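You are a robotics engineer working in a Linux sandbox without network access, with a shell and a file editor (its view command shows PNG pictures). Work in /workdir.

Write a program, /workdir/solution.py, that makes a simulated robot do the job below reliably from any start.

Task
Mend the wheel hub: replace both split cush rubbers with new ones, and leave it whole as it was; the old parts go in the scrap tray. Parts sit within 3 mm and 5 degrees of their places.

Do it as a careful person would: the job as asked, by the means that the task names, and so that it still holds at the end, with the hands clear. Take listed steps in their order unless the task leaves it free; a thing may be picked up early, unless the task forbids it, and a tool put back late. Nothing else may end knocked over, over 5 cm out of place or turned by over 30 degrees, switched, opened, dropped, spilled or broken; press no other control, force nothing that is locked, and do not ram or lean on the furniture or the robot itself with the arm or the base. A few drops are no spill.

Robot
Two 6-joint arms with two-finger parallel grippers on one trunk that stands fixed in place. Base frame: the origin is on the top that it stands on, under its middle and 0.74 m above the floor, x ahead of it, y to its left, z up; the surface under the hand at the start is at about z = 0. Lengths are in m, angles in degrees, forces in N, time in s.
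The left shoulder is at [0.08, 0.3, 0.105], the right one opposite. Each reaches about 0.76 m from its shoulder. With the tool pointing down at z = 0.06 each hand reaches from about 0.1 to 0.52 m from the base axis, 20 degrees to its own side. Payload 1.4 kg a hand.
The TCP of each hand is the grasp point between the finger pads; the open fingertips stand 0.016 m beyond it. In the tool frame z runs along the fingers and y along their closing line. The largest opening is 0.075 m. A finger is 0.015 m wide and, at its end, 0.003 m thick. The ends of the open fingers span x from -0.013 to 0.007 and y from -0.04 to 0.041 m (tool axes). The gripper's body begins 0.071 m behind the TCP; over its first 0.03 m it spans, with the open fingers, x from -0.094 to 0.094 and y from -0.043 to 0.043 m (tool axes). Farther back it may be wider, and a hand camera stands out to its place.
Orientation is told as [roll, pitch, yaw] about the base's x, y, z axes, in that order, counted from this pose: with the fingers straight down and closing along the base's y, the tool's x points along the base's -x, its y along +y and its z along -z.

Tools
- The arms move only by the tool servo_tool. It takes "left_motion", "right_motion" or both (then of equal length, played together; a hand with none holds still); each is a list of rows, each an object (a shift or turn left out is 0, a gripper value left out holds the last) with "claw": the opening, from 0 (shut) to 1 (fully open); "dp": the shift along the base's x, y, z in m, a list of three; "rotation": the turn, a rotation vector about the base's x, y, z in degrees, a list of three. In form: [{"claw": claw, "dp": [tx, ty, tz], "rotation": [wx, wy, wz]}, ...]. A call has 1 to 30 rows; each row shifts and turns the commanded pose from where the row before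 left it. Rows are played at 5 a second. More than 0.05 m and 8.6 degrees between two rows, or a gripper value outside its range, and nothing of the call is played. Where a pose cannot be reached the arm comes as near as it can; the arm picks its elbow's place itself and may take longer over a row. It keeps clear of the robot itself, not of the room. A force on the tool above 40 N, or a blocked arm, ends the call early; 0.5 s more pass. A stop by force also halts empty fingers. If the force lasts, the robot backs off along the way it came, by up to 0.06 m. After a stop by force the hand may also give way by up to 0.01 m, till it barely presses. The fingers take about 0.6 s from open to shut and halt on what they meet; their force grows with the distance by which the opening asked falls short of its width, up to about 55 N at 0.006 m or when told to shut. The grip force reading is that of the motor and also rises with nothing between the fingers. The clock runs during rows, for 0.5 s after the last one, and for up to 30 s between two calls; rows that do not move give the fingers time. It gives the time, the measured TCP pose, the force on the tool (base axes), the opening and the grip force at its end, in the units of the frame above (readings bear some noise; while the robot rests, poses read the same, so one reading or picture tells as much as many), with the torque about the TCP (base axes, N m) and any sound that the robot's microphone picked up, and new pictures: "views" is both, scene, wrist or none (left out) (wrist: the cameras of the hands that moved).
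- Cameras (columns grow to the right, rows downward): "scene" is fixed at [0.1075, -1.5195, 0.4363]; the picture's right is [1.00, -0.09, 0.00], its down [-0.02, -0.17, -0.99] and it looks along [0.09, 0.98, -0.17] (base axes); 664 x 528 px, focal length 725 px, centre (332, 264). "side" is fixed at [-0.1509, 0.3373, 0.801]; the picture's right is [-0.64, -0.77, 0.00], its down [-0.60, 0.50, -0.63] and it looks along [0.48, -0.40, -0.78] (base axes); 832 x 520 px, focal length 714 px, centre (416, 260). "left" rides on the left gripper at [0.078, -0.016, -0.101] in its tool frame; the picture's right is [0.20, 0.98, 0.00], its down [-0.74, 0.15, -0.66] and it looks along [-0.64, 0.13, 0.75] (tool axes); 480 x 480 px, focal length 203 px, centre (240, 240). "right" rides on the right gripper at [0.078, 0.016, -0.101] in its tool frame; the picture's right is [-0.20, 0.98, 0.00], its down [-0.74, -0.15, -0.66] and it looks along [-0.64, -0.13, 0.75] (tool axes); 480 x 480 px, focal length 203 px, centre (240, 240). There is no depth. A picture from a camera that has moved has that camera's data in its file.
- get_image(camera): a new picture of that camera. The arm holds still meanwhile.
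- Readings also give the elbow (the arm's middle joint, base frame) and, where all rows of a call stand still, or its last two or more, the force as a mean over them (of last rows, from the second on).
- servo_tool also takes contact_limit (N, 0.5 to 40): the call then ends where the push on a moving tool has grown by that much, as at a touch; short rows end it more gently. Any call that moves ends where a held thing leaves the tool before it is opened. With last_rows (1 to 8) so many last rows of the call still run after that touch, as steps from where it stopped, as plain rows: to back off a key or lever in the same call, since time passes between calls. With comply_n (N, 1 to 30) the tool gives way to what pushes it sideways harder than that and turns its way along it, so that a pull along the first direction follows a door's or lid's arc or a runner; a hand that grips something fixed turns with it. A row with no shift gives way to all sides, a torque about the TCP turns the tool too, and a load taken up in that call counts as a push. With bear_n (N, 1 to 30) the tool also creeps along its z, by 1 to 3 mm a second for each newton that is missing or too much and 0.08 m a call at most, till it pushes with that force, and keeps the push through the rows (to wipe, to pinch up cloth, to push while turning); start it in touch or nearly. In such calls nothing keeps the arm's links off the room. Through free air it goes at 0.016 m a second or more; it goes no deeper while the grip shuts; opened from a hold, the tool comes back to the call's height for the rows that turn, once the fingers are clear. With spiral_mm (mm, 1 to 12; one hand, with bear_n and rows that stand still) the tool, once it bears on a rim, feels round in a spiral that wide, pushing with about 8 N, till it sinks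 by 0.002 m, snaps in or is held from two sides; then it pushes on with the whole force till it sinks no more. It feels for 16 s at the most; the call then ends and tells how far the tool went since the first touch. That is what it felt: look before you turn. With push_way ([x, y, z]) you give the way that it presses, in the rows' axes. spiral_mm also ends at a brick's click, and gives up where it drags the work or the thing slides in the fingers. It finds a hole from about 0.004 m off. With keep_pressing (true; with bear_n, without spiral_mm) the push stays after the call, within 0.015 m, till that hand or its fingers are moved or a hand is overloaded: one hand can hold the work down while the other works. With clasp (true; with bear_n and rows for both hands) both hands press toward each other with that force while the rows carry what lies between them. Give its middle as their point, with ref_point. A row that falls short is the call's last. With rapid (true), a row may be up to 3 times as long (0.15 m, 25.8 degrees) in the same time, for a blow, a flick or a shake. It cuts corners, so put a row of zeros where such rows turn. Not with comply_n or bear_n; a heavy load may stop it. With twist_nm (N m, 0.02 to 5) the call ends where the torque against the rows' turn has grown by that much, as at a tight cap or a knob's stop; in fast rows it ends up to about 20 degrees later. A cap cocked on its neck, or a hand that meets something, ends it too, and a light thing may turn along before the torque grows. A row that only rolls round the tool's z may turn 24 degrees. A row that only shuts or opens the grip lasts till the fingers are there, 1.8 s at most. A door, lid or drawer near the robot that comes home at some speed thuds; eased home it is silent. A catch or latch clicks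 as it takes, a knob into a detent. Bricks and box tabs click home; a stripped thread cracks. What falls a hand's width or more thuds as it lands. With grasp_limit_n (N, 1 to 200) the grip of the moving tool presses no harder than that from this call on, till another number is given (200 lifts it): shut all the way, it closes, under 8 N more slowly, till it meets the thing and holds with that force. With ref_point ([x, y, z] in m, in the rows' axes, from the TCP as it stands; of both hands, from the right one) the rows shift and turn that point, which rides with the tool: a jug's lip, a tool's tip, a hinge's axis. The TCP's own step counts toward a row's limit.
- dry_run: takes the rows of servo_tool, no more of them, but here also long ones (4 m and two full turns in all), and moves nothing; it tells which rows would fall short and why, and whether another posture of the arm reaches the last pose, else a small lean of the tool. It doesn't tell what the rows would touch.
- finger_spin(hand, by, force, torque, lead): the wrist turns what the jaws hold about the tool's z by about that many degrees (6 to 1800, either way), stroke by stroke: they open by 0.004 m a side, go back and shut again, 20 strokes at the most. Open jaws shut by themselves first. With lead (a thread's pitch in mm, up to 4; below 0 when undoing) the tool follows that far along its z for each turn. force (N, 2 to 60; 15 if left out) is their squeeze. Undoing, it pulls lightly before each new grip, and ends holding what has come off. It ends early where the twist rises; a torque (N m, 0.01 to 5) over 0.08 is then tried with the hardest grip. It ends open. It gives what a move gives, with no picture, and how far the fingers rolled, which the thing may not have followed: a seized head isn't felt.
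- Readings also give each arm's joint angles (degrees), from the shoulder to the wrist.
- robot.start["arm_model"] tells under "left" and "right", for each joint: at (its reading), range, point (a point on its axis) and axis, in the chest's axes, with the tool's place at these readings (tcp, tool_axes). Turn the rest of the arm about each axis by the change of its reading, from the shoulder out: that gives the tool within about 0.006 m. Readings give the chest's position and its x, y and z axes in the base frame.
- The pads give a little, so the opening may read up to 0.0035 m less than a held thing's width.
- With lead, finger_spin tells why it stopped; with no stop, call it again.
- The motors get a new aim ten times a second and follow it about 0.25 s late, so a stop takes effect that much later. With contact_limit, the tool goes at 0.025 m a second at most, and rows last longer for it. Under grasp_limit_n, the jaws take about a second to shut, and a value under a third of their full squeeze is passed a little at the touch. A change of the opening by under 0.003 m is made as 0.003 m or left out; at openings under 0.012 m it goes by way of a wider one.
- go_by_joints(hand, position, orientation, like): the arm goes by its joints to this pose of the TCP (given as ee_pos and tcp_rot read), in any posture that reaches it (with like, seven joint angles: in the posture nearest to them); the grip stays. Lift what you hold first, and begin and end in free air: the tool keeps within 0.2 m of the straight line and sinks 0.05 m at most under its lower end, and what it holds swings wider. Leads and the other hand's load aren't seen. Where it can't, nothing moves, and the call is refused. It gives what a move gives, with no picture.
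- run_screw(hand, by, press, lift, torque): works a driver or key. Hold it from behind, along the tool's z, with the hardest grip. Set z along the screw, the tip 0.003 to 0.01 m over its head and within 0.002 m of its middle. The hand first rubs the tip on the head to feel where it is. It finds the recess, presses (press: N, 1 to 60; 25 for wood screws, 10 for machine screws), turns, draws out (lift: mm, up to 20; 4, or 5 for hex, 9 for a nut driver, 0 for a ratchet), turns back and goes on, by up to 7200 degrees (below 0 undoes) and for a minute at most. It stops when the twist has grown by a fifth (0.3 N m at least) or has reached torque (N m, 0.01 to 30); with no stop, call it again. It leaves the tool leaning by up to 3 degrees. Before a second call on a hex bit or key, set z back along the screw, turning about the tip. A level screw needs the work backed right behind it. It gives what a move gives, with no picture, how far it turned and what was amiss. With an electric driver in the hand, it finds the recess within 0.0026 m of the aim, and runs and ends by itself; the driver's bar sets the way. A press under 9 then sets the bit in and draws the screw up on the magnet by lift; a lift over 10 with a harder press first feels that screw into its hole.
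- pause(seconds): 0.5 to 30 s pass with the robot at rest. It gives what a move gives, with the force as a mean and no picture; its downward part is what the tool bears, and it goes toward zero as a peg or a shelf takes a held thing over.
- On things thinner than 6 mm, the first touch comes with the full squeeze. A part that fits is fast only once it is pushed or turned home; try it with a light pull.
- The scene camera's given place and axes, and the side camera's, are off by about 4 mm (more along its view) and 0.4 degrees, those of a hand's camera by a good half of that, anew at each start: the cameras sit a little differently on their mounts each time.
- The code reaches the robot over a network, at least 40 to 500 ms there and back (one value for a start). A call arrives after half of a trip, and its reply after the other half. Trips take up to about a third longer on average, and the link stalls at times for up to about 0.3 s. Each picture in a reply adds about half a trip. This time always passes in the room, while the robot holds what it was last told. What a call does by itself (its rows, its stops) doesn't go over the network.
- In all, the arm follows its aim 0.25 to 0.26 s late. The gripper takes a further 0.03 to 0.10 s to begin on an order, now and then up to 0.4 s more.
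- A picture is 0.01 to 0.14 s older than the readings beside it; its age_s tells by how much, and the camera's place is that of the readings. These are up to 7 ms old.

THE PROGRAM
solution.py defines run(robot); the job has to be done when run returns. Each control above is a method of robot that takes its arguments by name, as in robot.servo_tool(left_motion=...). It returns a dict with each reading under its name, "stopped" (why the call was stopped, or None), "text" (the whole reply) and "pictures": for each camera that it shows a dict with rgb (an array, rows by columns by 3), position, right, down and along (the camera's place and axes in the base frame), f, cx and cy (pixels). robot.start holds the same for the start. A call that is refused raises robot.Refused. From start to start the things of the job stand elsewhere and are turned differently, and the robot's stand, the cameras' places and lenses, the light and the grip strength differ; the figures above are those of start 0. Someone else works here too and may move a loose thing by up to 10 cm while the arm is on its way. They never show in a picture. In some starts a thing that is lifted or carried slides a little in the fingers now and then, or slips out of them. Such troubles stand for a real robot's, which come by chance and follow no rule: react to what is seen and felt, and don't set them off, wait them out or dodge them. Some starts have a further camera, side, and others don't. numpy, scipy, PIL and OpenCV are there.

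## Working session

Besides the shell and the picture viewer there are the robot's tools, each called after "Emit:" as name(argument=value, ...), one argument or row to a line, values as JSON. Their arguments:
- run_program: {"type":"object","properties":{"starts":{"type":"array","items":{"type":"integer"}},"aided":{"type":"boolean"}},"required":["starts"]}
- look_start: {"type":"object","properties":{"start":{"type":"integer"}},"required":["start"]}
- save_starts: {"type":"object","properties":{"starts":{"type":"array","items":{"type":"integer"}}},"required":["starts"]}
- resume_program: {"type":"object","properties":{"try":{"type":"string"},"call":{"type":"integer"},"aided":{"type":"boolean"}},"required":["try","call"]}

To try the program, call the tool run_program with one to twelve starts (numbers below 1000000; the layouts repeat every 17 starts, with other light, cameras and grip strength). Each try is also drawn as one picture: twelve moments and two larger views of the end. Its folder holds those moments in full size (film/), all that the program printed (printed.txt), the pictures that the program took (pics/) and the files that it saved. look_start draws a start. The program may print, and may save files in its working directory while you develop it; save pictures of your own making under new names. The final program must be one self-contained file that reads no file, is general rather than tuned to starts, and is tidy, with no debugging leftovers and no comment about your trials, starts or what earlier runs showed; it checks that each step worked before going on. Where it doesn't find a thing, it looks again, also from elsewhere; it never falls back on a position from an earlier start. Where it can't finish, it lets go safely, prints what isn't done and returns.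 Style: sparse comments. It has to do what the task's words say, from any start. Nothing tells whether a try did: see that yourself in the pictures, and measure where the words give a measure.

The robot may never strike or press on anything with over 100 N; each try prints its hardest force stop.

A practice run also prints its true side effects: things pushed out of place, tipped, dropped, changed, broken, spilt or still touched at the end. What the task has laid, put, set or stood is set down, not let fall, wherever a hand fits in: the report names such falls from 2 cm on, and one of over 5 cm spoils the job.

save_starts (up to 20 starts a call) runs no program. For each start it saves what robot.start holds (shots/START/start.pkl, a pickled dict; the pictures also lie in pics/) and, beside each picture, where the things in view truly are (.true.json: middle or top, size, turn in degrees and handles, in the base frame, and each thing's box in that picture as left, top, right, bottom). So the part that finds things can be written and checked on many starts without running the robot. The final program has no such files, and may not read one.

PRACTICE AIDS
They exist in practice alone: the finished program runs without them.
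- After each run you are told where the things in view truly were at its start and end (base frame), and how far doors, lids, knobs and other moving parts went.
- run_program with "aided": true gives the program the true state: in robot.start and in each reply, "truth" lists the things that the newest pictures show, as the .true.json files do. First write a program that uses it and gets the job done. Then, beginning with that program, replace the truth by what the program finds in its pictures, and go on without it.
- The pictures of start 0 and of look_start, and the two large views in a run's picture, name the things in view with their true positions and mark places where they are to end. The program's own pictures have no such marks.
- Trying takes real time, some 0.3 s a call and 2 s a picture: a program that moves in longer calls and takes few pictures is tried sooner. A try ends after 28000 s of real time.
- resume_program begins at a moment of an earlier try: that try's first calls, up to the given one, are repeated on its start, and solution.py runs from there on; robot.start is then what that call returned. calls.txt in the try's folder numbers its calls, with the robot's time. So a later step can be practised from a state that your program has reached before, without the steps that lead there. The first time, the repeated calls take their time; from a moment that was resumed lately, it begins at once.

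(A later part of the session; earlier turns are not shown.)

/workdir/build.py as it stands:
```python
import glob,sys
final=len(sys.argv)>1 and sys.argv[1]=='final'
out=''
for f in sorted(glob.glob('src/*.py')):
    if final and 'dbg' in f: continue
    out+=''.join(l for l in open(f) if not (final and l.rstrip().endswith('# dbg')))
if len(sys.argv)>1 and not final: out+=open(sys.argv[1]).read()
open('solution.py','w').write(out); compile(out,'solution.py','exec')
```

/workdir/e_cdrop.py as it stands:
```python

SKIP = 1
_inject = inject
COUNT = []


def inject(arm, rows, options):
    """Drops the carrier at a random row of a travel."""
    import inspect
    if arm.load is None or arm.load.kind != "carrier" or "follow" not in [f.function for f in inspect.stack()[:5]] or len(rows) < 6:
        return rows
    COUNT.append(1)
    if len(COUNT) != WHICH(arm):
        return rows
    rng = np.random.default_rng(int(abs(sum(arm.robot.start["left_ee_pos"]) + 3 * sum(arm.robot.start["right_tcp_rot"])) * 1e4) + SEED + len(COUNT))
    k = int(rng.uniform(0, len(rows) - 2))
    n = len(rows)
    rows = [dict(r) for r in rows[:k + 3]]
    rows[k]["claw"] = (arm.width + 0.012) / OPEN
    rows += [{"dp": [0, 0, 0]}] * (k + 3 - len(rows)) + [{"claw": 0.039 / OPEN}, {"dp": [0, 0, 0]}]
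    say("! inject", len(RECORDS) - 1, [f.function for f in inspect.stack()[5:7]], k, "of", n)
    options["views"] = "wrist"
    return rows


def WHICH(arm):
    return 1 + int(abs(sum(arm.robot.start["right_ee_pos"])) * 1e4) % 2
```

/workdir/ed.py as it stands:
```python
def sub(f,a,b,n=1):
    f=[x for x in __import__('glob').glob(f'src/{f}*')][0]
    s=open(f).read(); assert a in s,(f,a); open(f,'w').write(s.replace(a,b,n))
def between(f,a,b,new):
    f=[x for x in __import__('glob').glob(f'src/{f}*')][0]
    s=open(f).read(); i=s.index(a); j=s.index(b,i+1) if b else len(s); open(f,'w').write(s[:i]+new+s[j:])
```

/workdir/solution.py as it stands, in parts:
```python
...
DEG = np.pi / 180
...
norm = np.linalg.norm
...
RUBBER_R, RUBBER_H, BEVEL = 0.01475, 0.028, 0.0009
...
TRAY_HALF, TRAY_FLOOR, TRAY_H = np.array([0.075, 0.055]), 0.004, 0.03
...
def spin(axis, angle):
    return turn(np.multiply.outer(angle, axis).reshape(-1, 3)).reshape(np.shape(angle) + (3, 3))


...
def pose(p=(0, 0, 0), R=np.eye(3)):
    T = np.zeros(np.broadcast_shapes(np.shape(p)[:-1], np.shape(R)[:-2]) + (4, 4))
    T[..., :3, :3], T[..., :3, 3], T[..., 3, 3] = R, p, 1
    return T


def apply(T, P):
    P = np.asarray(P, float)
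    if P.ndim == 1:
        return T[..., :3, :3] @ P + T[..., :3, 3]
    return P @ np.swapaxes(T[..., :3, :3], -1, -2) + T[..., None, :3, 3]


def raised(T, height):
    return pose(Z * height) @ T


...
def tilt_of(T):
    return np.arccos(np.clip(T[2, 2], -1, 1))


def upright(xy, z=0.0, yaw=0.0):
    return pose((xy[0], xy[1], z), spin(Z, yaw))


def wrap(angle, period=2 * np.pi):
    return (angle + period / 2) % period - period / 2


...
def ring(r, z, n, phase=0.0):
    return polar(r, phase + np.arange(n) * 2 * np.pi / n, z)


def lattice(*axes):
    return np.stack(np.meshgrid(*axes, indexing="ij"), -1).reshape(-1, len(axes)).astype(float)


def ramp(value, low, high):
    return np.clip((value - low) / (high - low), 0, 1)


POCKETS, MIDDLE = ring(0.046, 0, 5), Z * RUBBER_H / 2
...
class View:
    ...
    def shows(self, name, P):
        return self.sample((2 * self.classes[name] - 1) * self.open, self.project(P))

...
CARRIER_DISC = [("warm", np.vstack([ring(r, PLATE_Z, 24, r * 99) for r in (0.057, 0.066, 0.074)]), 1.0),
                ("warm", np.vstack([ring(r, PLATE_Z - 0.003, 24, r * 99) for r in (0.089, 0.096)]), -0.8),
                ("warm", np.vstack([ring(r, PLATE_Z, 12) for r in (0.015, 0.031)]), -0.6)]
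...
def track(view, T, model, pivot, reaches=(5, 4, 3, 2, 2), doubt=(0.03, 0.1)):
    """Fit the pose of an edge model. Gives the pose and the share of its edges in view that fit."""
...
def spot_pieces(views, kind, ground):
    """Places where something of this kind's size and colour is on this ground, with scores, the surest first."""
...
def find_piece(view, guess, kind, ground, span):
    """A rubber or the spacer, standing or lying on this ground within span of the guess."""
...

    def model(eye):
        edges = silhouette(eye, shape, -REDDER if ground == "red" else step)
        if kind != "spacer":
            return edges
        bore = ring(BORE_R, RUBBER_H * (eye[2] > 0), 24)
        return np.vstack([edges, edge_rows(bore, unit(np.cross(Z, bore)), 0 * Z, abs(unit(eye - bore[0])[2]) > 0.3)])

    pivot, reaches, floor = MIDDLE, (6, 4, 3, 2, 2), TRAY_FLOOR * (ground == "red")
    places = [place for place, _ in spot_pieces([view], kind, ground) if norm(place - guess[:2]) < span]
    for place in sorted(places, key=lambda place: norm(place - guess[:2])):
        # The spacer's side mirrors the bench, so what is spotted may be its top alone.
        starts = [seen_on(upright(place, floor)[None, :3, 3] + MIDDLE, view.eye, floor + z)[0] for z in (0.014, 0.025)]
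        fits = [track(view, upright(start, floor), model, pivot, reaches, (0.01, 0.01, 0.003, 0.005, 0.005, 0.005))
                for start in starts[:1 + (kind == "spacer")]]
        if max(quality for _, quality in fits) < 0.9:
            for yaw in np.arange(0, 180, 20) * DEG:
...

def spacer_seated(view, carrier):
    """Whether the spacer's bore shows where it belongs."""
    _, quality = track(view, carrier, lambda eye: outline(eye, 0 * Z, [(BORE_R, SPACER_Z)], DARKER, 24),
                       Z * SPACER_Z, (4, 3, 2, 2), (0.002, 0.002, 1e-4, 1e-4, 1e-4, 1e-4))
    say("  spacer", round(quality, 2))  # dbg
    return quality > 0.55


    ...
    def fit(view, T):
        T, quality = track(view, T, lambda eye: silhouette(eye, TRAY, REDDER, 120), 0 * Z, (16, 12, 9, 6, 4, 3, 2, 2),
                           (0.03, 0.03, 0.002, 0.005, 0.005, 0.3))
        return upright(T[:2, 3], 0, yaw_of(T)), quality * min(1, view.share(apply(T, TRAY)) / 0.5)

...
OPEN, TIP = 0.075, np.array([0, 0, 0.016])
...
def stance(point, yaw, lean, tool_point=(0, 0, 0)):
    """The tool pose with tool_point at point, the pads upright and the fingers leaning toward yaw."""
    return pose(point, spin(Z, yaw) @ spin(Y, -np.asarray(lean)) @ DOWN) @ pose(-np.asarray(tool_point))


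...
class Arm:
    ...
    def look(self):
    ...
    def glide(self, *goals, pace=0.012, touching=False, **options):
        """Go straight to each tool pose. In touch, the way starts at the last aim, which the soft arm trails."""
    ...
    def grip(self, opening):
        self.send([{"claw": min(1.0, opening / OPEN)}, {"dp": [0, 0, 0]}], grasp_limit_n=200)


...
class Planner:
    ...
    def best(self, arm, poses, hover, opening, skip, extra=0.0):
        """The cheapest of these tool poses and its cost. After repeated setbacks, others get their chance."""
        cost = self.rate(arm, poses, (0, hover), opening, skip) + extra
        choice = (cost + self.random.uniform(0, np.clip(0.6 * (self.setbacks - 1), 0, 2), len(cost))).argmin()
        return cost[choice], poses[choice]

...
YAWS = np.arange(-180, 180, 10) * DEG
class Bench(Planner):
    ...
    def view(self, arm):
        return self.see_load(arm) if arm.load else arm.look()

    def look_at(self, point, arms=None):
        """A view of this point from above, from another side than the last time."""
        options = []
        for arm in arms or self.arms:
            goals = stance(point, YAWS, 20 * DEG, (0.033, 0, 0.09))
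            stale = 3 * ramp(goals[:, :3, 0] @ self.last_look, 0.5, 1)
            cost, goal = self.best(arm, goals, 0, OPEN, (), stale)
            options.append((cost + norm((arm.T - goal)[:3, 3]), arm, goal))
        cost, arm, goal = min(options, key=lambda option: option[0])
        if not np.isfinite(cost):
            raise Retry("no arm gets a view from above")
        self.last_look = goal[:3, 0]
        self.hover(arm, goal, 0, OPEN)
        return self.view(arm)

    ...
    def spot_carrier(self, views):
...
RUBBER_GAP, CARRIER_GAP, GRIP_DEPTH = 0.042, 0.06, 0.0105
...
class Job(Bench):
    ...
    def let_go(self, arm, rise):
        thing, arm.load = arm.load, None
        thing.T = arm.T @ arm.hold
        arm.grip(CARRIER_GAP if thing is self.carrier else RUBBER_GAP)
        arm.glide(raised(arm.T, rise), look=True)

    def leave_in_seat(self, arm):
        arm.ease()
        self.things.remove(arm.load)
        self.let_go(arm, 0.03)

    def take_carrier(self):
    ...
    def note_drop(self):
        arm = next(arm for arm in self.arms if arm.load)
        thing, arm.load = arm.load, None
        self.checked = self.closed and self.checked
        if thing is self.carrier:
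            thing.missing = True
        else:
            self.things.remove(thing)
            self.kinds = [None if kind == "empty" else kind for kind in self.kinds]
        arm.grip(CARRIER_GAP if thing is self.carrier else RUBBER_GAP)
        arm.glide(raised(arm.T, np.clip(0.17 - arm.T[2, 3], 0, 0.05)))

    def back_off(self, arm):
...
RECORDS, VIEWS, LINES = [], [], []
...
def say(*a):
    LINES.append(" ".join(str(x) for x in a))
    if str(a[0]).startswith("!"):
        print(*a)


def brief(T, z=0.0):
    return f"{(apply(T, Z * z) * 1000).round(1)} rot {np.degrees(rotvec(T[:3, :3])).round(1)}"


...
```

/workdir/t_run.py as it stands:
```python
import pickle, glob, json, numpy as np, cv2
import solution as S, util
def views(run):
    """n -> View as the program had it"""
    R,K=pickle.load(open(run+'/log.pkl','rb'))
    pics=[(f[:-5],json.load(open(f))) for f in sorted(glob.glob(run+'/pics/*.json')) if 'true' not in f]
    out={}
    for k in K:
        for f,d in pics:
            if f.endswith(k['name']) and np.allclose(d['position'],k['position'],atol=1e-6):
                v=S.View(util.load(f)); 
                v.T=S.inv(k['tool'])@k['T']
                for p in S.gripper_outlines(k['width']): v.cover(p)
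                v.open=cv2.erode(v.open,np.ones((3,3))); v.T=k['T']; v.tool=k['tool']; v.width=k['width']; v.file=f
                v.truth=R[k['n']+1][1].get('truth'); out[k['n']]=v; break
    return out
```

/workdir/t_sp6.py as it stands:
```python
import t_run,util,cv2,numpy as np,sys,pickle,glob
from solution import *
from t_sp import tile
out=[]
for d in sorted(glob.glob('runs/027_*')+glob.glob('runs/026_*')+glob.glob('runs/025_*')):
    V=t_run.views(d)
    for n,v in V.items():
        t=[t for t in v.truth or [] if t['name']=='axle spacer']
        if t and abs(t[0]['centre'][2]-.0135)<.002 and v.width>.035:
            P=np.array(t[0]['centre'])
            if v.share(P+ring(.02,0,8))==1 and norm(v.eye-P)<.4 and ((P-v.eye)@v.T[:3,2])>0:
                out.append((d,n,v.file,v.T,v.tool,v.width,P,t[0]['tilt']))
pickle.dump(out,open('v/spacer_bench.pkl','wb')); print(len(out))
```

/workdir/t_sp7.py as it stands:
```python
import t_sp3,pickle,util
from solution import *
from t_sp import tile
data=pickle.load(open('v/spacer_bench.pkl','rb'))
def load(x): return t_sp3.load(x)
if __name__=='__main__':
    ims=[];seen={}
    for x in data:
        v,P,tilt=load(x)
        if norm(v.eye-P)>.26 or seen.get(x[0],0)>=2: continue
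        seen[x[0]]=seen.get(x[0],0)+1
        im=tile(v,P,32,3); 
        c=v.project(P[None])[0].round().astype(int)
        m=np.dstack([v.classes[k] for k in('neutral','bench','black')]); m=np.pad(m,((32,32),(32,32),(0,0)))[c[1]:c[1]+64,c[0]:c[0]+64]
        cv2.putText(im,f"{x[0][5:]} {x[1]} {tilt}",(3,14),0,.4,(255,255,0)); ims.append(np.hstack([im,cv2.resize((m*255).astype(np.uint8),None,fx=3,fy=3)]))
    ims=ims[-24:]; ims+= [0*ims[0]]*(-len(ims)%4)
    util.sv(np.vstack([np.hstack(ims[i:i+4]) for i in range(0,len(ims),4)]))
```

View /workdir/v/m.png

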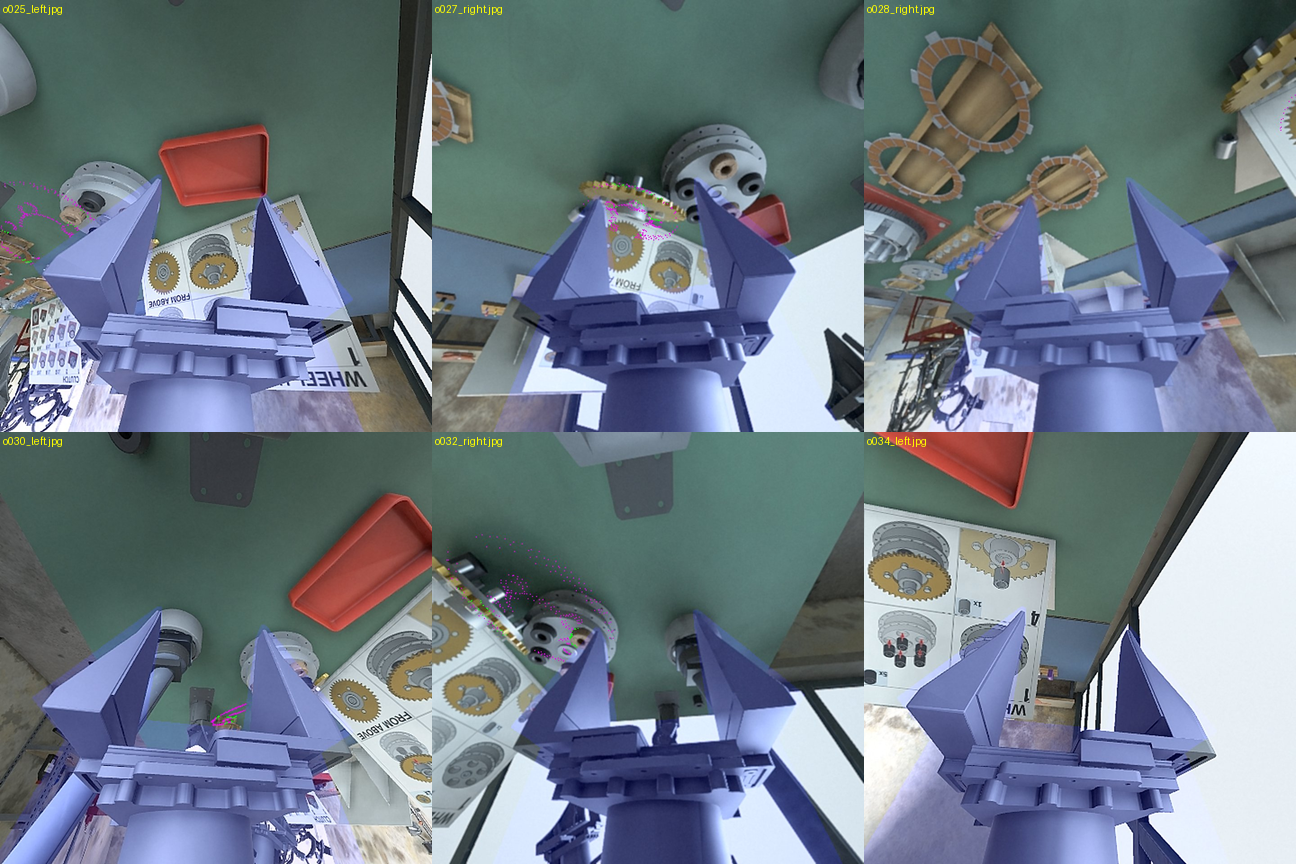

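```bash
cd /workdir && python3 - <<'E'
from ed import *
between('3','    pivot, reaches, floor = MIDDLE, (6, 4, 3, 2, 2), TRAY_FLOOR','def spacer_seated','''    def fit(place, lean=0.0, yaw=0.0):
        height = floor + (shape[:, 0].max() if lean else RUBBER_H / 2)
        T = upright(place, height, yaw) @ pose(R=spin(Y, lean)) @ pose(-MIDDLE)
        return track(view, T, model, MIDDLE, (6, 4, 3, 2, 2), (0.01, 0.01, 0.003, 0.005, 0.005, 0.3 if lean else 0.005))

    floor = TRAY_FLOOR * (ground == "red")
    places = [place for place, _ in spot_pieces([view], kind, ground) if norm(place - guess[:2]) < span]
    for place in sorted(places, key=lambda place: norm(place - guess[:2]))[:3]:
        fits = [fit(place)]
        for start in [place, *(place + ring(0.008, 0, 6)[:, :2])]:
            if max(quality for _, quality in fits) < 0.88:
                fits += [fit(start)] + [fit(start, np.pi / 2, yaw) for yaw in np.arange(0, 180, 20) * DEG]
        T, quality = max(fits, key=lambda fit: fit[1])
        say("      rubber", brief(T, 0.014), len(fits), [round(float(quality), 2)])  # dbg
        track(view, T, model, MIDDLE, (2,), (1e-5, 1e-5))  # dbg
        view.drawn = view.drawn[-1:]  # dbg
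        if quality > 0.65 and abs(apply(T, MIDDLE)[2] - floor - RUBBER_H / 2) < 0.012:
            return T
    return None


''')
sub('8','''        if thing is self.carrier:
            thing.missing = True
        else:
            self.things.remove(thing)
            self.kinds = [None if kind == "empty" else kind for kind in self.kinds]
        arm.grip(CARRIER_GAP if thing is self.carrier else RUBBER_GAP)
        arm.glide(raised(arm.T, np.clip(0.17 - arm.T[2, 3], 0, 0.05)))
''','''        arm.grip(CARRIER_GAP if thing is self.carrier else RUBBER_GAP)
        arm.glide(raised(arm.T, np.clip(0.17 - arm.T[2, 3], 0, 0.05)), look=True)
        if thing is self.carrier:
            thing.missing = not self.spot_carrier([arm.look()])
        else:
            self.things.remove(thing)
            self.kinds = [None if kind == "empty" else kind for kind in self.kinds]
''')
sub('7','''            goals = stance(point, YAWS, 20 * DEG, (0.033, 0, 0.09))
            stale = 3 * ramp(goals[:, :3, 0] @ self.last_look, 0.5, 1)
            cost, goal = self.best(arm, goals, 0, OPEN, (), stale)''','''            yaw, lean = lattice(YAWS, [20 * DEG, 32 * DEG]).T
            goals = stance(point, yaw, lean, (0.033, 0, 0.09))
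            stale = 3 * ramp(goals[:, :3, 0] @ self.last_look, 0.5, 1)
            cost, goal = self.best(arm, goals, 0, OPEN, (), stale + 20 * lean)''')
E
python3 build.py e_cdrop.py; sed -i "s#glob.glob('runs/027_\*')#glob.glob('runs/028_*')+glob.glob('runs/027_*')#" t_sp6.py; python3 t_sp6.py; cat > t_sp8.py <<'E'
from t_sp7 import *
import solution as S,re,time
n=0;bad=0
for x in data:
    v,P,tilt=load(x)
    d=norm(v.eye-P)
    if d>.25: continue
    S.LINES.clear()
    sp=[(s,p-P[:2]) for p,s in spot_pieces([v],'spacer','bench') if norm(p-P[:2])<.03]
    t=time.time(); T=find_piece(v,P,'spacer','bench',.05); t=time.time()-t
    n+=1
    if T is None or norm(apply(T,MIDDLE)-P)>.006 or abs(wrap(tilt_of(T)-tilt*DEG,np.pi))>.3:
        print(x[0][5:],x[1],tilt,'d%.2f'%d,sp and (round(float(sp[0][0]),2),(sp[0][1]*1000).round()),None if T is None else (((apply(T,MIDDLE)-P)*1000).round(1),round(tilt_of(T)/DEG)),S.LINES[-1][-12:] if S.LINES else '',round(t,1)); bad+=1
print(bad,n)
E
python3 t_sp8.py
```

```text
223
025_start52 112 90 d0.22 [] None  0.0
025_start52 130 90 d0.21 [] None .6] 71 [0.4] 0.4
027_start72 92 180 d0.16 (0.3, array([13.,  7.])) None 5] 71 [0.46] 0.4
028_start79 73 90 d0.17 (0.65, array([4., 4.])) None 8] 71 [0.61] 0.4
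028_start81 92 90 d0.14 (0.66, array([2., 4.])) (array([ 4.1, -4.6, -1.1]), 90) 9] 11 [0.97] 0.1
028_start83 70 0 d0.19 (0.78, array([10., -6.])) (array([ 6.8, -3.8, -1. ]), 0) 0. ] 1 [1.0] 0.0
028_start83 71 0 d0.21 (0.77, array([10., -6.])) (array([ 8.1, -3.4, -1.6]), 0) . ] 1 [0.99] 0.0
028_start83 72 0 d0.15 (0.75, array([10., -6.])) (array([ 7.9, -3.3, -0.9]), 0) 0.] 1 [0.95] 0.0
028_start84 60 90 d0.24 [] None  0.0
028_start84 89 90 d0.18 (0.84, array([ 0., -8.])) (array([ 0.6, -5.1,  3.2]), 90) 5] 11 [0.95] 0.1
028_start84 90 90 d0.14 (0.6, array([ 4., -4.])) (array([ 1. , -5.8,  2.4]), 90) 8] 51 [0.96] 0.3
028_start84 108 90 d0.14 (0.64, array([ 4., -4.])) (array([ 2.4, -5.1,  2.4]), 90) 7] 11 [0.94] 0.1
12 96
```

Emit:
run_program(
  starts=[75,76,79,82,85,86],
  aided=true,
)

```text
start 75: the program ran to its end; ended at 254 s after 116 calls; force stops 0; side effects: none; picture: runs/029_start75/film.png
truly, at the start (base frame, m): cush rubber middle [0.151, 0.147, 0.014], turned -69.0 degrees; cush rubber middle [0.198, 0.237, 0.014], turned 41.0 degrees; sprocket carrier middle [0.31, -0.05, 0.082], turned -90.0 degrees; axle spacer middle [0.31, -0.05, 0.112], turned -90.0 degrees; scrap tray top [0.36, 0.17, 0.004], turned -90.0 degrees; scrap tray middle [0.36, 0.17, 0.015], turned -90.0 degrees; cork friction plate middle [0.415, -0.45, 0.016], turned -12.0 degrees; wheel hub leaflet middle [0.563, -0.132, 0.133], turned -92.0 degrees; cork friction plate middle [0.255, -0.45, 0.016], turned -64.0 degrees; ribbed board middle [0.415, -0.53, 0.007], turned -90.0 degrees; wheel hub middle [0.31, -0.05, 0.033], turned -90.0 degrees; ribbed board middle [0.255, -0.53, 0.007], turned -90.0 degrees; cork friction plate middle [0.415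, -0.61, 0.016], turned -38.0 degrees
truly, at the end (base frame, m): cush rubber middle [0.151, 0.147, 0.014], turned -69.0 degrees; cush rubber middle [0.198, 0.237, 0.014], turned 41.0 degrees; sprocket carrier middle [0.31, -0.05, 0.082], turned -90.0 degrees; axle spacer middle [0.31, -0.049, 0.112], turned 109.0 degrees; scrap tray top [0.36, 0.17, 0.004], turned -90.0 degrees; cork friction plate middle [0.255, -0.45, 0.016], turned -64.0 degrees; ribbed board middle [0.255, -0.53, 0.007], turned -90.0 degrees; scrap tray middle [0.36, 0.17, 0.015], turned -90.0 degrees; cork friction plate middle [0.255, -0.61, 0.016], turned -90.0 degrees; cork friction plate middle [0.415, -0.45, 0.016], turned -12.0 degrees; ribbed board middle [0.415, -0.53, 0.007], turned -90.0 degrees; cork friction plate middle [0.415, -0.61, 0.016], turned -38.0 degrees; wheel hub middle [0.31, -0.05, 0.033], turned -90.0 degrees
! inject 33 ['hover', 'mount'] 7 of 14
! 33 dropped
! 81 the spacer is not where it was thought to be

start 76: the program ran to its end; ended at 310 s after 116 calls; force stops 0; side effects: none; picture: runs/029_start76/film.png
truly, at the start (base frame, m): cush rubber middle [0.306, 0.2, 0.062], turned -90.0 degrees; cush rubber middle [0.007, 0.42, 0.014], turned -30.0 degrees; cush rubber middle [0.33, 0.322, 0.014], turned 177.0 degrees; cush rubber middle [0.274, 0.156, 0.062], turned -90.0 degrees; sprocket carrier middle [0.26, 0.2, 0.082], turned -90.0 degrees; axle spacer middle [0.26, 0.2, 0.112], turned -90.0 degrees; split cush rubber middle [0.223, 0.173, 0.062], turned -90.0 degrees; scrap tray top [0.21, 0.519, 0.004], turned -22.0 degrees; ribbed board middle [0.365, -0.28, 0.007], turned -90.0 degrees; cork friction plate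 middle [0.365, -0.36, 0.016], turned -38.0 degrees; wheel hub leaflet middle [0.541, 0.231, 0.133], turned -91.0 degrees; cork friction plate middle [0.365, -0.2, 0.016], turned -12.0 degrees; wheel hub middle [0.26, 0.2, 0.033], turned -90.0 degrees; ribbed board middle [0.205, -0.28, 0.007], turned -90.0 degrees; cork friction plate middle [0.205, -0.36, 0.016], turned -90.0 degrees; cork friction plate middle [0.205, -0.2, 0.016], turned -64.0 degrees
truly, at the end (base frame, m): cush rubber middle [0.007, 0.42, 0.014], turned -30.0 degrees; cush rubber middle [0.33, 0.322, 0.014], turned 177.0 degrees; sprocket carrier middle [0.26, 0.2, 0.082], turned -162.0 degrees; axle spacer middle [0.26, 0.2, 0.112], turned 2.0 degrees; scrap tray top [0.21, 0.519, 0.004], turned -22.0 degrees; cork friction plate middle [0.205, -0.36, 0.016], turned -90.0 degrees; scrap tray middle [0.21, 0.519, 0.015], turned -22.0 degrees; ribbed board middle [0.205, -0.28, 0.007], turned -90.0 degrees; cork friction plate middle [0.365, -0.36, 0.016], turned -38.0 degrees; wheel hub middle [0.26, 0.2, 0.033], turned -90.0 degrees; ribbed board middle [0.365, -0.28, 0.007], turned -90.0 degrees; cork friction plate middle [0.205, -0.2, 0.016], turned -64.0 degrees; parts board middle [0.38, -0.55, 0.011], turned -90.0 degrees; cork friction plate middle [0.365, -0.2, 0.016], turned -12.0 degrees; wheel hub leaflet middle [0.541, 0.231, 0.133], turned -91.0 degrees; clutch leaflet middle [0.555, -0.55, 0.133], turned -90.0 degrees
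! inject 40 ['hover', 'park'] 12 of 16
! 40 dropped
! 91 the spacer is not in sight
! 96 the spacer is not where it was thought to be

start 79: the program ran to its end; ended at 116 s after 56 calls; force stops 0; side effects: none; picture: runs/029_start79/film.png
truly, at the start (base frame, m): cush rubber middle [0.351, 0.111, 0.014], turned -105.0 degrees; cush rubber middle [0.137, 0.039, 0.014], turned 30.0 degrees; cush rubber middle [0.324, -0.094, 0.062], turned -90.0 degrees; sprocket carrier middle [0.31, -0.05, 0.082], turned -90.0 degrees; axle spacer middle [0.31, -0.05, 0.112], turned -90.0 degrees; split cush rubber middle [0.273, -0.077, 0.062], turned -90.0 degrees; scrap tray top [0.245, 0.25, 0.004], turned 115.0 degrees; cork friction plate middle [0.415, -0.45, 0.016], turned -12.0 degrees; scrap tray middle [0.245, 0.25, 0.015], turned 115.0 degrees; cork friction plate middle [0.255, -0.45, 0.016], turned -64.0 degrees; wheel hub leaflet middle [0.55, -0.113, 0.133], turned -80.0 degrees; ribbed board middle [0.415, -0.53, 0.007], turned -90.0 degrees; wheel hub middle [0.31, -0.05, 0.033], turned -90.0 degrees; ribbed board middle [0.255, -0.53, 0.007], turned -90.0 degrees; cork friction plate middle [0.415, -0.61, 0.016], turned -38.0 degrees; cork friction plate middle [0.255, -0.61, 0.016], turned -90.0 degrees
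truly, at the end (base frame, m): cush rubber middle [0.356, -0.05, 0.062], turned -90.0 degrees; cush rubber middle [0.351, 0.111, 0.014], turned -105.0 degrees; cush rubber middle [0.273, -0.023, 0.062], turned -90.0 degrees; cush rubber middle [0.137, 0.039, 0.014], turned 30.0 degrees; cush rubber middle [0.324, -0.094, 0.062], turned -90.0 degrees; sprocket carrier middle [0.31, -0.05, 0.082], turned -90.0 degrees; axle spacer middle [0.311, -0.051, 0.112], turned -90.0 degrees; split cush rubber middle [0.324, -0.006, 0.062], turned -90.0 degrees; split cush rubber middle [0.273, -0.077, 0.062], turned -90.0 degrees; scrap tray top [0.245, 0.25, 0.004], turned 115.0 degrees; cork friction plate middle [0.255, -0.45, 0.016], turned -64.0 degrees; scrap tray middle [0.245, 0.25, 0.015], turned 115.0 degrees; ribbed board middle [0.255, -0.53, 0.007], turned -90.0 degrees; cork friction plate middle [0.255, -0.61, 0.016], turned -90.0 degrees; cork friction plate middle [0.415, -0.45, 0.016], turned -12.0 degrees; ribbed board middle [0.415, -0.53, 0.007], turned -90.0 degrees
! inject 13 ['hover', 'park'] 7 of 16
! 13 dropped

start 82: the program ran to its end; ended at 165 s after 68 calls; force stops 2, the hardest at 40 N; side effects: none; picture: runs/029_start82/film.png
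truly, at the start (base frame, m): cush rubber middle [0.256, -0.05, 0.062], turned -90.0 degrees; cush rubber middle [0.285, -0.173, 0.014], turned 21.0 degrees; cush rubber middle [0.173, -0.023, 0.062], turned -90.0 degrees; cush rubber middle [-0.027, 0.246, 0.014], turned -148.0 degrees; cush rubber middle [0.224, -0.094, 0.062], turned -90.0 degrees; sprocket carrier middle [0.21, -0.05, 0.082], turned -90.0 degrees; axle spacer middle [0.21, -0.05, 0.112], turned -90.0 degrees; split cush rubber middle [0.173, -0.077, 0.062], turned -90.0 degrees; scrap tray top [0.257, 0.143, 0.004], turned 66.0 degrees; cork friction plate middle [0.315, -0.45, 0.016], turned -12.0 degrees; scrap tray middle [0.257, 0.143, 0.015], turned 66.0 degrees; ribbed board middle [0.315, -0.53, 0.007], turned -90.0 degrees; wheel hub leaflet middle [0.472, 0.021, 0.133], turned -93.0 degrees; cork friction plate middle [0.155, -0.45, 0.016], turned -64.0 degrees; wheel hub middle [0.21, -0.05, 0.033], turned -90.0 degrees; cork friction plate middle [0.315, -0.61, 0.016], turned -38.0 degrees
truly, at the end (base frame, m): cush rubber middle [0.257, -0.049, 0.062], turned -91.0 degrees; cush rubber middle [0.264, -0.186, 0.015], turned -37.0 degrees; cush rubber middle [0.173, -0.023, 0.062], turned -90.0 degrees; cush rubber middle [-0.027, 0.246, 0.014], turned -148.0 degrees; cush rubber middle [0.225, -0.093, 0.062], turned -90.0 degrees; sprocket carrier middle [0.21, -0.049, 0.082], turned -90.0 degrees; axle spacer middle [0.21, -0.049, 0.112], turned -89.0 degrees; split cush rubber middle [0.224, -0.006, 0.062], turned -90.0 degrees; split cush rubber middle [0.173, -0.077, 0.062], turned -90.0 degrees; scrap tray top [0.257, 0.143, 0.004], turned 66.0 degrees; cork friction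 plate middle [0.155, -0.45, 0.016], turned -64.0 degrees; cork friction plate middle [0.315, -0.45, 0.016], turned -12.0 degrees; ribbed board middle [0.155, -0.53, 0.007], turned -90.0 degrees; ribbed board middle [0.315, -0.53, 0.007], turned -90.0 degrees; scrap tray middle [0.257, 0.143, 0.015], turned 66.0 degrees; cork friction plate middle [0.155, -0.61, 0.016], turned -90.0 degrees
! 12 the arm did not get where it was sent
! 14 the arm did not get where it was sent
! 15 the carrier is not in sight
! inject 27 ['hover', 'park'] 6 of 19
! 27 dropped

start 85: the program ran to its end; ended at 303 s after 112 calls; force stops 0; side effects: none; picture: runs/029_start85/film.png
truly, at the start (base frame, m): cush rubber middle [0.188, 0.02, 0.014], turned -129.0 degrees; cush rubber middle [0.141, 0.137, 0.014], turned -176.0 degrees; cush rubber middle [0.324, -0.044, 0.062], turned -90.0 degrees; sprocket carrier middle [0.31, 0.0, 0.082], turned -90.0 degrees; axle spacer middle [0.31, 0.0, 0.112], turned -90.0 degrees; split cush rubber middle [0.273, -0.027, 0.062], turned -90.0 degrees; scrap tray top [0.353, 0.178, 0.004], turned -86.0 degrees; cork friction plate middle [0.415, -0.4, 0.016], turned -12.0 degrees; scrap tray middle [0.353, 0.178, 0.015], turned -86.0 degrees; cork friction plate middle [0.255, -0.4, 0.016], turned -64.0 degrees; ribbed board middle [0.415, -0.48, 0.007], turned -90.0 degrees; ribbed board middle [0.255, -0.48, 0.007], turned -90.0 degrees; cork friction plate middle [0.415, -0.56, 0.016], turned -38.0 degrees; wheel hub leaflet middle [0.542, 0.013, 0.133], turned -86.0 degrees; wheel hub middle [0.31, 0.0, 0.033], turned -90.0 degrees
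truly, at the end (base frame, m): cush rubber middle [0.188, 0.02, 0.014], turned -129.0 degrees; cush rubber middle [0.141, 0.137, 0.014], turned -176.0 degrees; cush rubber middle [0.324, -0.044, 0.062], turned -90.0 degrees; sprocket carrier middle [0.31, 0.0, 0.082], turned -90.0 degrees; axle spacer middle [0.31, 0.0, 0.112], turned 153.0 degrees; split cush rubber middle [0.273, -0.027, 0.062], turned -90.0 degrees; scrap tray top [0.353, 0.178, 0.004], turned -86.0 degrees; cork friction plate middle [0.255, -0.4, 0.016], turned -64.0 degrees; ribbed board middle [0.255, -0.48, 0.007], turned -90.0 degrees; cork friction plate middle [0.255, -0.56, 0.016], turned -90.0 degrees; cork friction plate middle [0.415, -0.4, 0.016], turned -12.0 degrees; scrap tray middle [0.353, 0.178, 0.015], turned -86.0 degrees; ribbed board middle [0.415, -0.48, 0.007], turned -90.0 degrees; cork friction plate middle [0.415, -0.56, 0.016], turned -38.0 degrees; wheel hub middle [0.31, 0.0, 0.033], turned -90.0 degrees; parts board middle [0.43, -0.75, 0.011], turned -90.0 degrees
! inject 35 ['hover', 'mount'] 2 of 15
! 35 dropped

start 86: the program ran to its end; ended at 207 s after 82 calls; force stops 0; side effects: none; picture: runs/029_start86/film.png
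truly, at the start (base frame, m): cush rubber middle [0.091, 0.09, 0.014], turned 154.0 degrees; cush rubber middle [0.223, 0.027, 0.062], turned -90.0 degrees; cush rubber middle [0.162, 0.176, 0.014], turned 131.0 degrees; cush rubber middle [0.274, -0.044, 0.062], turned -90.0 degrees; sprocket carrier middle [0.26, 0.0, 0.082], turned -90.0 degrees; axle spacer middle [0.26, 0.0, 0.112], turned -90.0 degrees; split cush rubber middle [0.223, -0.027, 0.062], turned -90.0 degrees; scrap tray top [0.251, 0.291, 0.004], turned 160.0 degrees; cork friction plate middle [0.365, -0.4, 0.016], turned -12.0 degrees; cork friction plate middle [0.205, -0.4, 0.016], turned -64.0 degrees; scrap tray middle [0.251, 0.291, 0.015], turned 160.0 degrees; ribbed board middle [0.365, -0.48, 0.007], turned -90.0 degrees; ribbed board middle [0.205, -0.48, 0.007], turned -90.0 degrees; wheel hub leaflet middle [0.495, -0.089, 0.133], turned -95.0 degrees; cork friction plate middle [0.365, -0.56, 0.016], turned -38.0 degrees; cork friction plate middle [0.205, -0.56, 0.016], turned -90.0 degrees
truly, at the end (base frame, m): cush rubber middle [0.091, 0.09, 0.014], turned 154.0 degrees; cush rubber middle [0.223, 0.027, 0.062], turned -90.0 degrees; cush rubber middle [0.162, 0.176, 0.014], turned 131.0 degrees; cush rubber middle [0.274, -0.044, 0.062], turned -90.0 degrees; sprocket carrier middle [0.26, 0.0, 0.082], turned -90.0 degrees; axle spacer middle [0.156, -0.375, 0.013], turned 97.0 degrees; split cush rubber middle [0.223, -0.027, 0.062], turned -90.0 degrees; scrap tray top [0.251, 0.291, 0.004], turned 160.0 degrees; cork friction plate middle [0.219, -0.419, 0.016], turned -58.0 degrees; scrap tray middle [0.251, 0.291, 0.015], turned 160.0 degrees; ribbed board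 middle [0.205, -0.48, 0.007], turned -90.0 degrees; cork friction plate middle [0.365, -0.4, 0.016], turned -12.0 degrees; cork friction plate middle [0.205, -0.56, 0.016], turned -90.0 degrees; ribbed board middle [0.365, -0.48, 0.007], turned -90.0 degrees; cork friction plate middle [0.365, -0.56, 0.016], turned -38.0 degrees; wheel hub middle [0.26, 0.0, 0.033], turned -90.0 degrees
! inject 14 ['hover', 'park'] 3 of 13
! 14 dropped
! 79 the spacer is not where it was thought to be
! 79 no arm reaches the spacer
! 79 no arm reaches the spacer
! 79 no arm reaches the spacer
! 79 no arm reaches the spacer
! 79 no arm reaches the spacer
! 79 no arm reaches the spacer
! 79 no arm reaches the spacer
! 79 no arm reaches the spacer
! 79 no arm reaches the spacer
! 79 no arm reaches the spacer
Not finished (no arm reaches the spacer): 2 split rubber(s) not in the scrap tray; 2 pocket(s) without a good rubber; the spacer is not seen in the carrier
```

```bash
cd /workdir && grep -vE "^      (glide|spot|pocket)" runs/029_start82/log.txt | cut -c1-210 | sed -n 1,62p; grep -E "take carrier|wall|route" runs/028_start82/log.txt | head -8
```

```text
    [-1] t 0.0 left [0.3997, 0.2976, 0.1129] [-0.2, -0.4, 0.1] F [-0.2, 0.0, 0.4] w 0.0749 0.1  
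      TRUTH cush ru [0.256, -0.05, 0.062] -90.0 0; cush ru [0.285, -0.173, 0.014] 21.0 0; cush ru [0.173, -0.023, 0.062] -90.0 0; cush ru [-0.027, 0.246, 0.014] -148.0 0; cush ru [0.224, -0.094, 0.062] -90.0 0;
    [0] t 0.0 right [0.3994, -0.2985, 0.1309] [0.1, -0.5, -0.2] F [-0.2, -0.1, 0.0] w 0.0749 0.0  
    [1] t 3.8 left [0.2291, 0.1572, 0.2193] [-0.1, -25.3, -39.8] F [1.4, -1.2, 2.7] w 0.0749 0.0  
      TRUTH split c [0.224, -0.006, 0.062] -90.0 0
    [2] t 7.3 right [0.2291, -0.1599, 0.2197] [0.2, -25.2, 39.5] F [-0.5, -0.8, 0.0] w 0.0749 0.1  
      carrier [ 600.6 -108.    19.1] rot [-22.7  -3.3  26. ] 0.67
      carrier [489.4  -5.3  90.1] rot [ -6.4  -3.7 -12. ] 0.23
      carrier [504.5   3.3  83.2] rot [ -4.8  -3.4 -11.3] 0.23
      carrier [110.3 -19.9  83.4] rot [-3.4 -3.4  3.3] 0.08
      carrier [131.3  98.4 161.8] rot [ 13.1 -17.   31.2] 0.13
      carrier [116.6 -15.4  89.1] rot [ 5.3 -2.2  3.4] 0.1
      carrier [107.7 -33.2  81.1] rot [ 2.5 -5.8 -3.1] 0.14
      carrier [ 350.4 -205.6   62.8] rot [11.6  7.6  6.5] 0.22
      carrier [ 328.9 -214.3  114.6] rot [17.3  5.6 -8.2] 0.33
      carrier [ 369.4 -181.6   85.7] rot [ -1.9   7.3 -17.3] 0.09
      carrier [ 332.  -192.5  115.7] rot [ -8.3   8.  -18.8] 0.08
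      route [0. 0.] [0. 0.] 0.22
    [3] t 10.9 right [0.279, -0.2987, 0.2203] [-0.2, -25.1, 0.7] F [2.6, 1.5, 2.9] w 0.0749 0.0  
      route [0. 0.] [0. 0.] 0.09
    [4] t 12.7 left [0.18, 0.1807, 0.1805] [-0.4, -4.9, -45.2] F [0.1, 1.1, 0.7] w 0.0749 0.1  
      route [0. 0.] [0. 0.] 0.25
    [5] t 15.5 left [0.2791, 0.3005, 0.2199] [0.5, -24.7, -0.3] F [0.7, -1.0, 0.5] w 0.0749 0.2  
      route [0. 0.] [0. 0.] 0.25
    [6] t 18.2 right [0.1812, -0.1785, 0.1809] [0.1, -5.1, 44.7] F [0.8, 0.7, 1.1] w 0.0749 0.1  
      carrier [ 99.5 -35.5 108.3] rot [  1.   10.1 -27.5] 0.11
      carrier [ 99.5 -41.  101.8] rot [21.2  4.9 -9.4] 0.13
      carrier [103.7  13.9 101.7] rot [ -1.7  -4.5 -24.8] 0.06
      carrier [ 97.  -17.5 139. ] rot [-5.4 17.8 15.2] 0.23
      carrier [500.4 -47.1  69.1] rot [-10.1  11.6  14.1] 0.38
      carrier [570.2 -93.4  36. ] rot [-17.3   7.5  26.9] 0.72
      carrier [588.1 -35.9  41.6] rot [-18.1  12.3  53.6] 0.42
      carrier [562.7 -17.    8.5] rot [-36.5   8.2  39.5] 0.24
  wall 0.45 [ -0.     -25.1492 104.9568  75.1924  90.      -0.    ]
      leaflet [ 637.1 -393.7    0. ] rot [0. 0. 8.] [0.88, 0.87, 0.69]
      tray [260.4 126.    0. ] rot [  -0.    -0.  -112.9] 0.99
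      route [0. 0.] [0. 0.] 0.41
    [7] t 23.9 right [0.223, -0.4157, 0.2081] [-0.3, -24.4, -34.5] F [-0.8, 1.2, -1.3] w 0.0749 0.0  
      route [0. 0.] [0. 0.] 0.25
    [8] t 26.7 left [0.1815, 0.1794, 0.1808] [0.0, -5.3, -44.6] F [1.2, -1.9, 1.2] w 0.0749 0.1  
      route [0. 0.] [0. 0.] 0.23
    [9] t 29.6 left [0.2584, 0.3015, 0.2095] [0.3, -24.7, -0.7] F [0.8, -0.1, 1.3] w 0.0749 0.1  
      route [0. 0.] [0. 0.] 0.41
    [10] t 33.4 right [0.1795, -0.1798, 0.1801] [0.1, -5.4, 44.5] F [0.2, 0.4, 1.1] w 0.0749 0.0  
  take carrier right [5.25, 3.7] [ 28.  49.  56.  48. 109.  -0.]
      route [0. 0.] [0.08 0.06] 0.82
    [11] t 36.9 right [0.4909, -0.104, 0.1885] [-19.1, -26.4, 29.3] F [-1.2, -1.4, -2.5] w 0.06 0.1 stopped in row 12 (right hand): the force on the tool passed its limit at 40 N (the readings are from after th
   note 11 stopped in row 12 (right hand): the force on the tool passed its limit at 40 N (the readings are from after the stop); the commanded pose is now the measured on None
    [12] t 38.6 right [0.3606, -0.1091, 0.2036] [-9.8, -17.8, 35.4] F [3.0, 2.8, 2.3] w 0.06 0.0  
! 12 the arm did not get where it was sent
  take carrier right [5.25, 3.7] [ 28.  49.  56.  48. 109.  -0.]
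      route [0. 0.] [0.08 0.06] 0.59
    [13] t 40.9 right [0.5213, -0.098, 0.1631] [-20.4, -27.4, 29.2] F [-1.2, -0.3, -1.3] w 0.06 0.1 stopped in row 8 (right hand): the force on the tool passed its limit at 40 N (the readings are from after the
   note 13 stopped in row 8 (right hand): the force on the tool passed its limit at 40 N (the readings are from after the stop); the commanded pose is now the measured one None
    [14] t 42.8 right [0.3939, -0.1016, 0.2068] [-11.5, -20.6, 33.6] F [4.4, 2.9, 3.5] w 0.06 0.0  
! 14 the arm did not get where it was sent
  take carrier right [5.33, 3.79] [ 27.  48.  55.  49. 102.  -8.]
      route [0. 0.] [0.08 0.06] 0.54
    [15] t 45.2 right [0.5652, -0.0785, 0.0995] [-17.2, -26.5, 35.6] F [-6.2, -3.5, -2.2] w 0.06 0.1  
      carrier [544.2 -76.4  72.4] rot [-17.5  13.8  21.5] 0.09
      carrier [600.6 -59.4  49.3] rot [-17.8  14.8   9.6] 0.08
      carrier [ 707.1 -124.1   44.6] rot [-20.3   7.3  59. ] 0.19
      route [0. 0.] [0. 0.] 0.22
      route [0. 0.] [0. 0.] 0.09
      route [0. 0.] [0. 0.] 0.25
      route [0. 0.] [0. 0.] 0.25
  wall 0.4610000000000008 [ -0.4334 -24.4591 104.8723  70.7671  90.4332  -0.3656]
      route [0. 0.] [0. 0.] 0.39
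      route [0. 0.] [0. 0.] 0.23
      route [0. 0.] [0. 0.] 0.23
```

```bash
cd /workdir && cat > t_x.py <<'E'
import t_run,util,cv2,numpy as np,glob
from solution import *
V=t_run.views('runs/029_start82')
print(sorted(glob.glob('runs/029_start82/pics/00*.png'))[:8])
ims=[]
for n in (1,2,5,6):
    v=V[n]; im=np.asarray(v.picture['rgb']).copy()
    m=(np.dstack([v.classes['warm'],v.classes['bench'],1-v.open])*255).astype(np.uint8)
    ims.append(np.vstack([im,m]))
    print(n,[round(float(v.shows(a,P+(0.21,-.05,0)).mean()),2) for a,P,w in CARRIER_DISC])
util.sv(cv2.resize(np.hstack(ims),None,fx=.75,fy=.75,interpolation=cv2.INTER_AREA))
E
python3 t_x.py
```

```text
['runs/029_start82/pics/000_left.png', 'runs/029_start82/pics/000_right.png', 'runs/029_start82/pics/000_scene.png', 'runs/029_start82/pics/000_side.png', 'runs/029_start82/pics/001_left.png', 'runs/029_start82/pics/002_right.png', 'runs/029_start82/pics/005_left.png', 'runs/029_start82/pics/008_right.png']
1 [-0.01, -0.56, 0.17]
2 [-0.12, -0.42, 0.23]Traceback (most recent call last):
  File "/workdir/t_x.py", line 7, in <module>
    v=V[n]; im=np.asarray(v.picture['rgb']).copy()
      ~^^^
KeyError: 5
```

View /workdir/v/a.png

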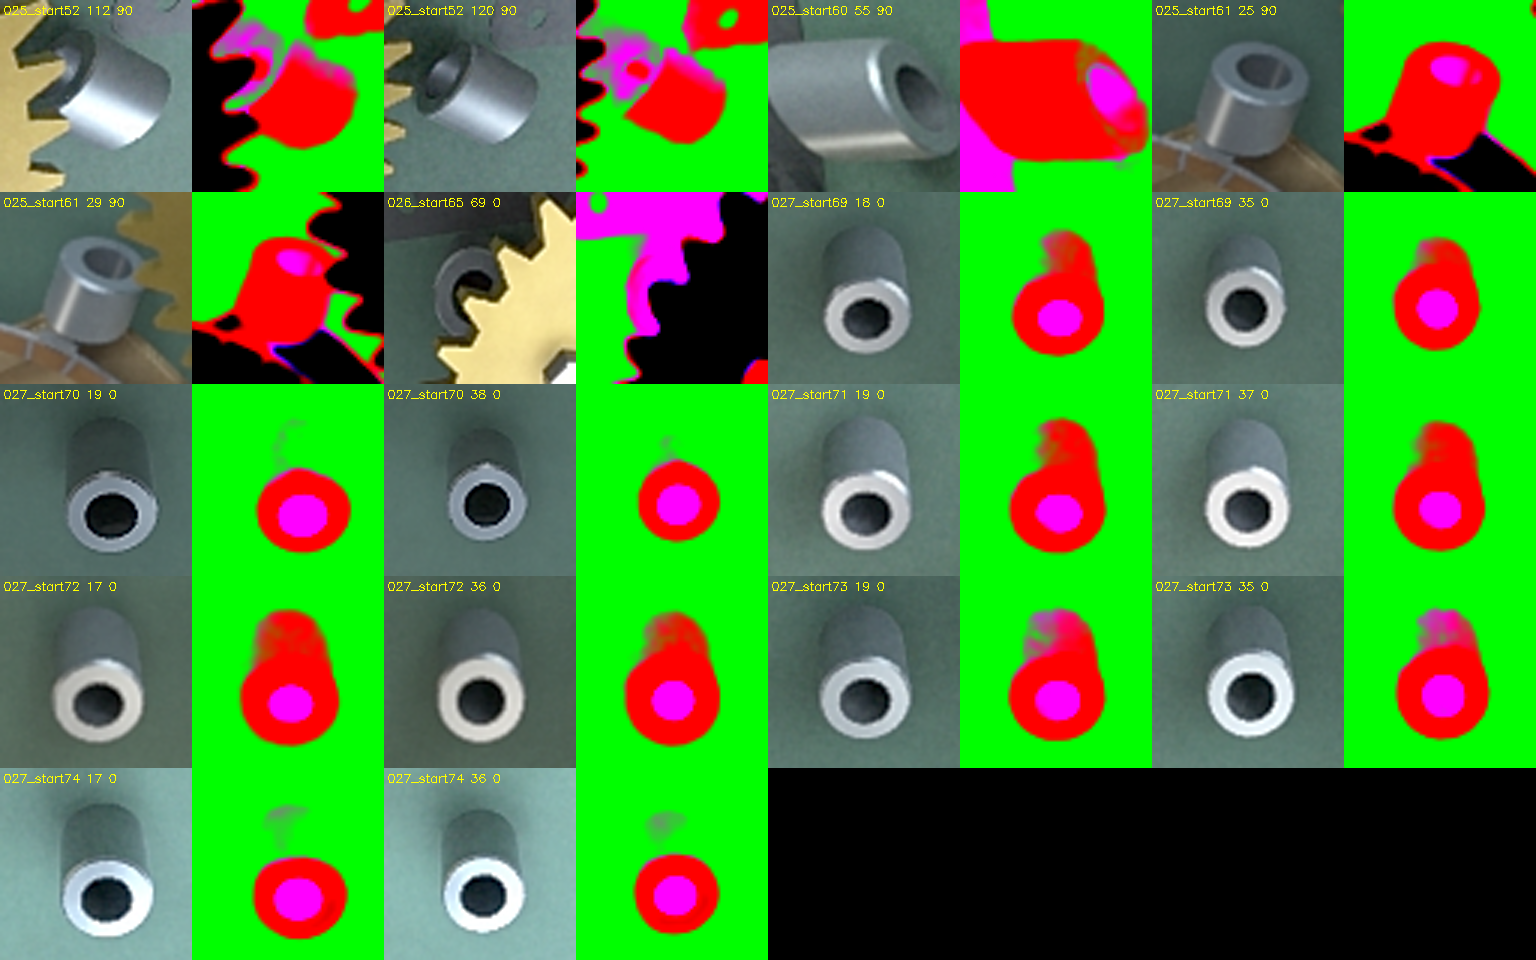

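```bash
cd /workdir && sed -i 's/(1,2,5,6)/(1,2,4,6)/' t_x.py && python3 t_x.py
```

```text
['runs/029_start82/pics/000_left.png', 'runs/029_start82/pics/000_right.png', 'runs/029_start82/pics/000_scene.png', 'runs/029_start82/pics/000_side.png', 'runs/029_start82/pics/001_left.png', 'runs/029_start82/pics/002_right.png', 'runs/029_start82/pics/005_left.png', 'runs/029_start82/pics/008_right.png']
1 [-0.01, -0.56, 0.17]
2 [-0.12, -0.42, 0.23]
4 [0.18, -0.33, 0.02]
6 [0.22, -0.38, 0.12]
```

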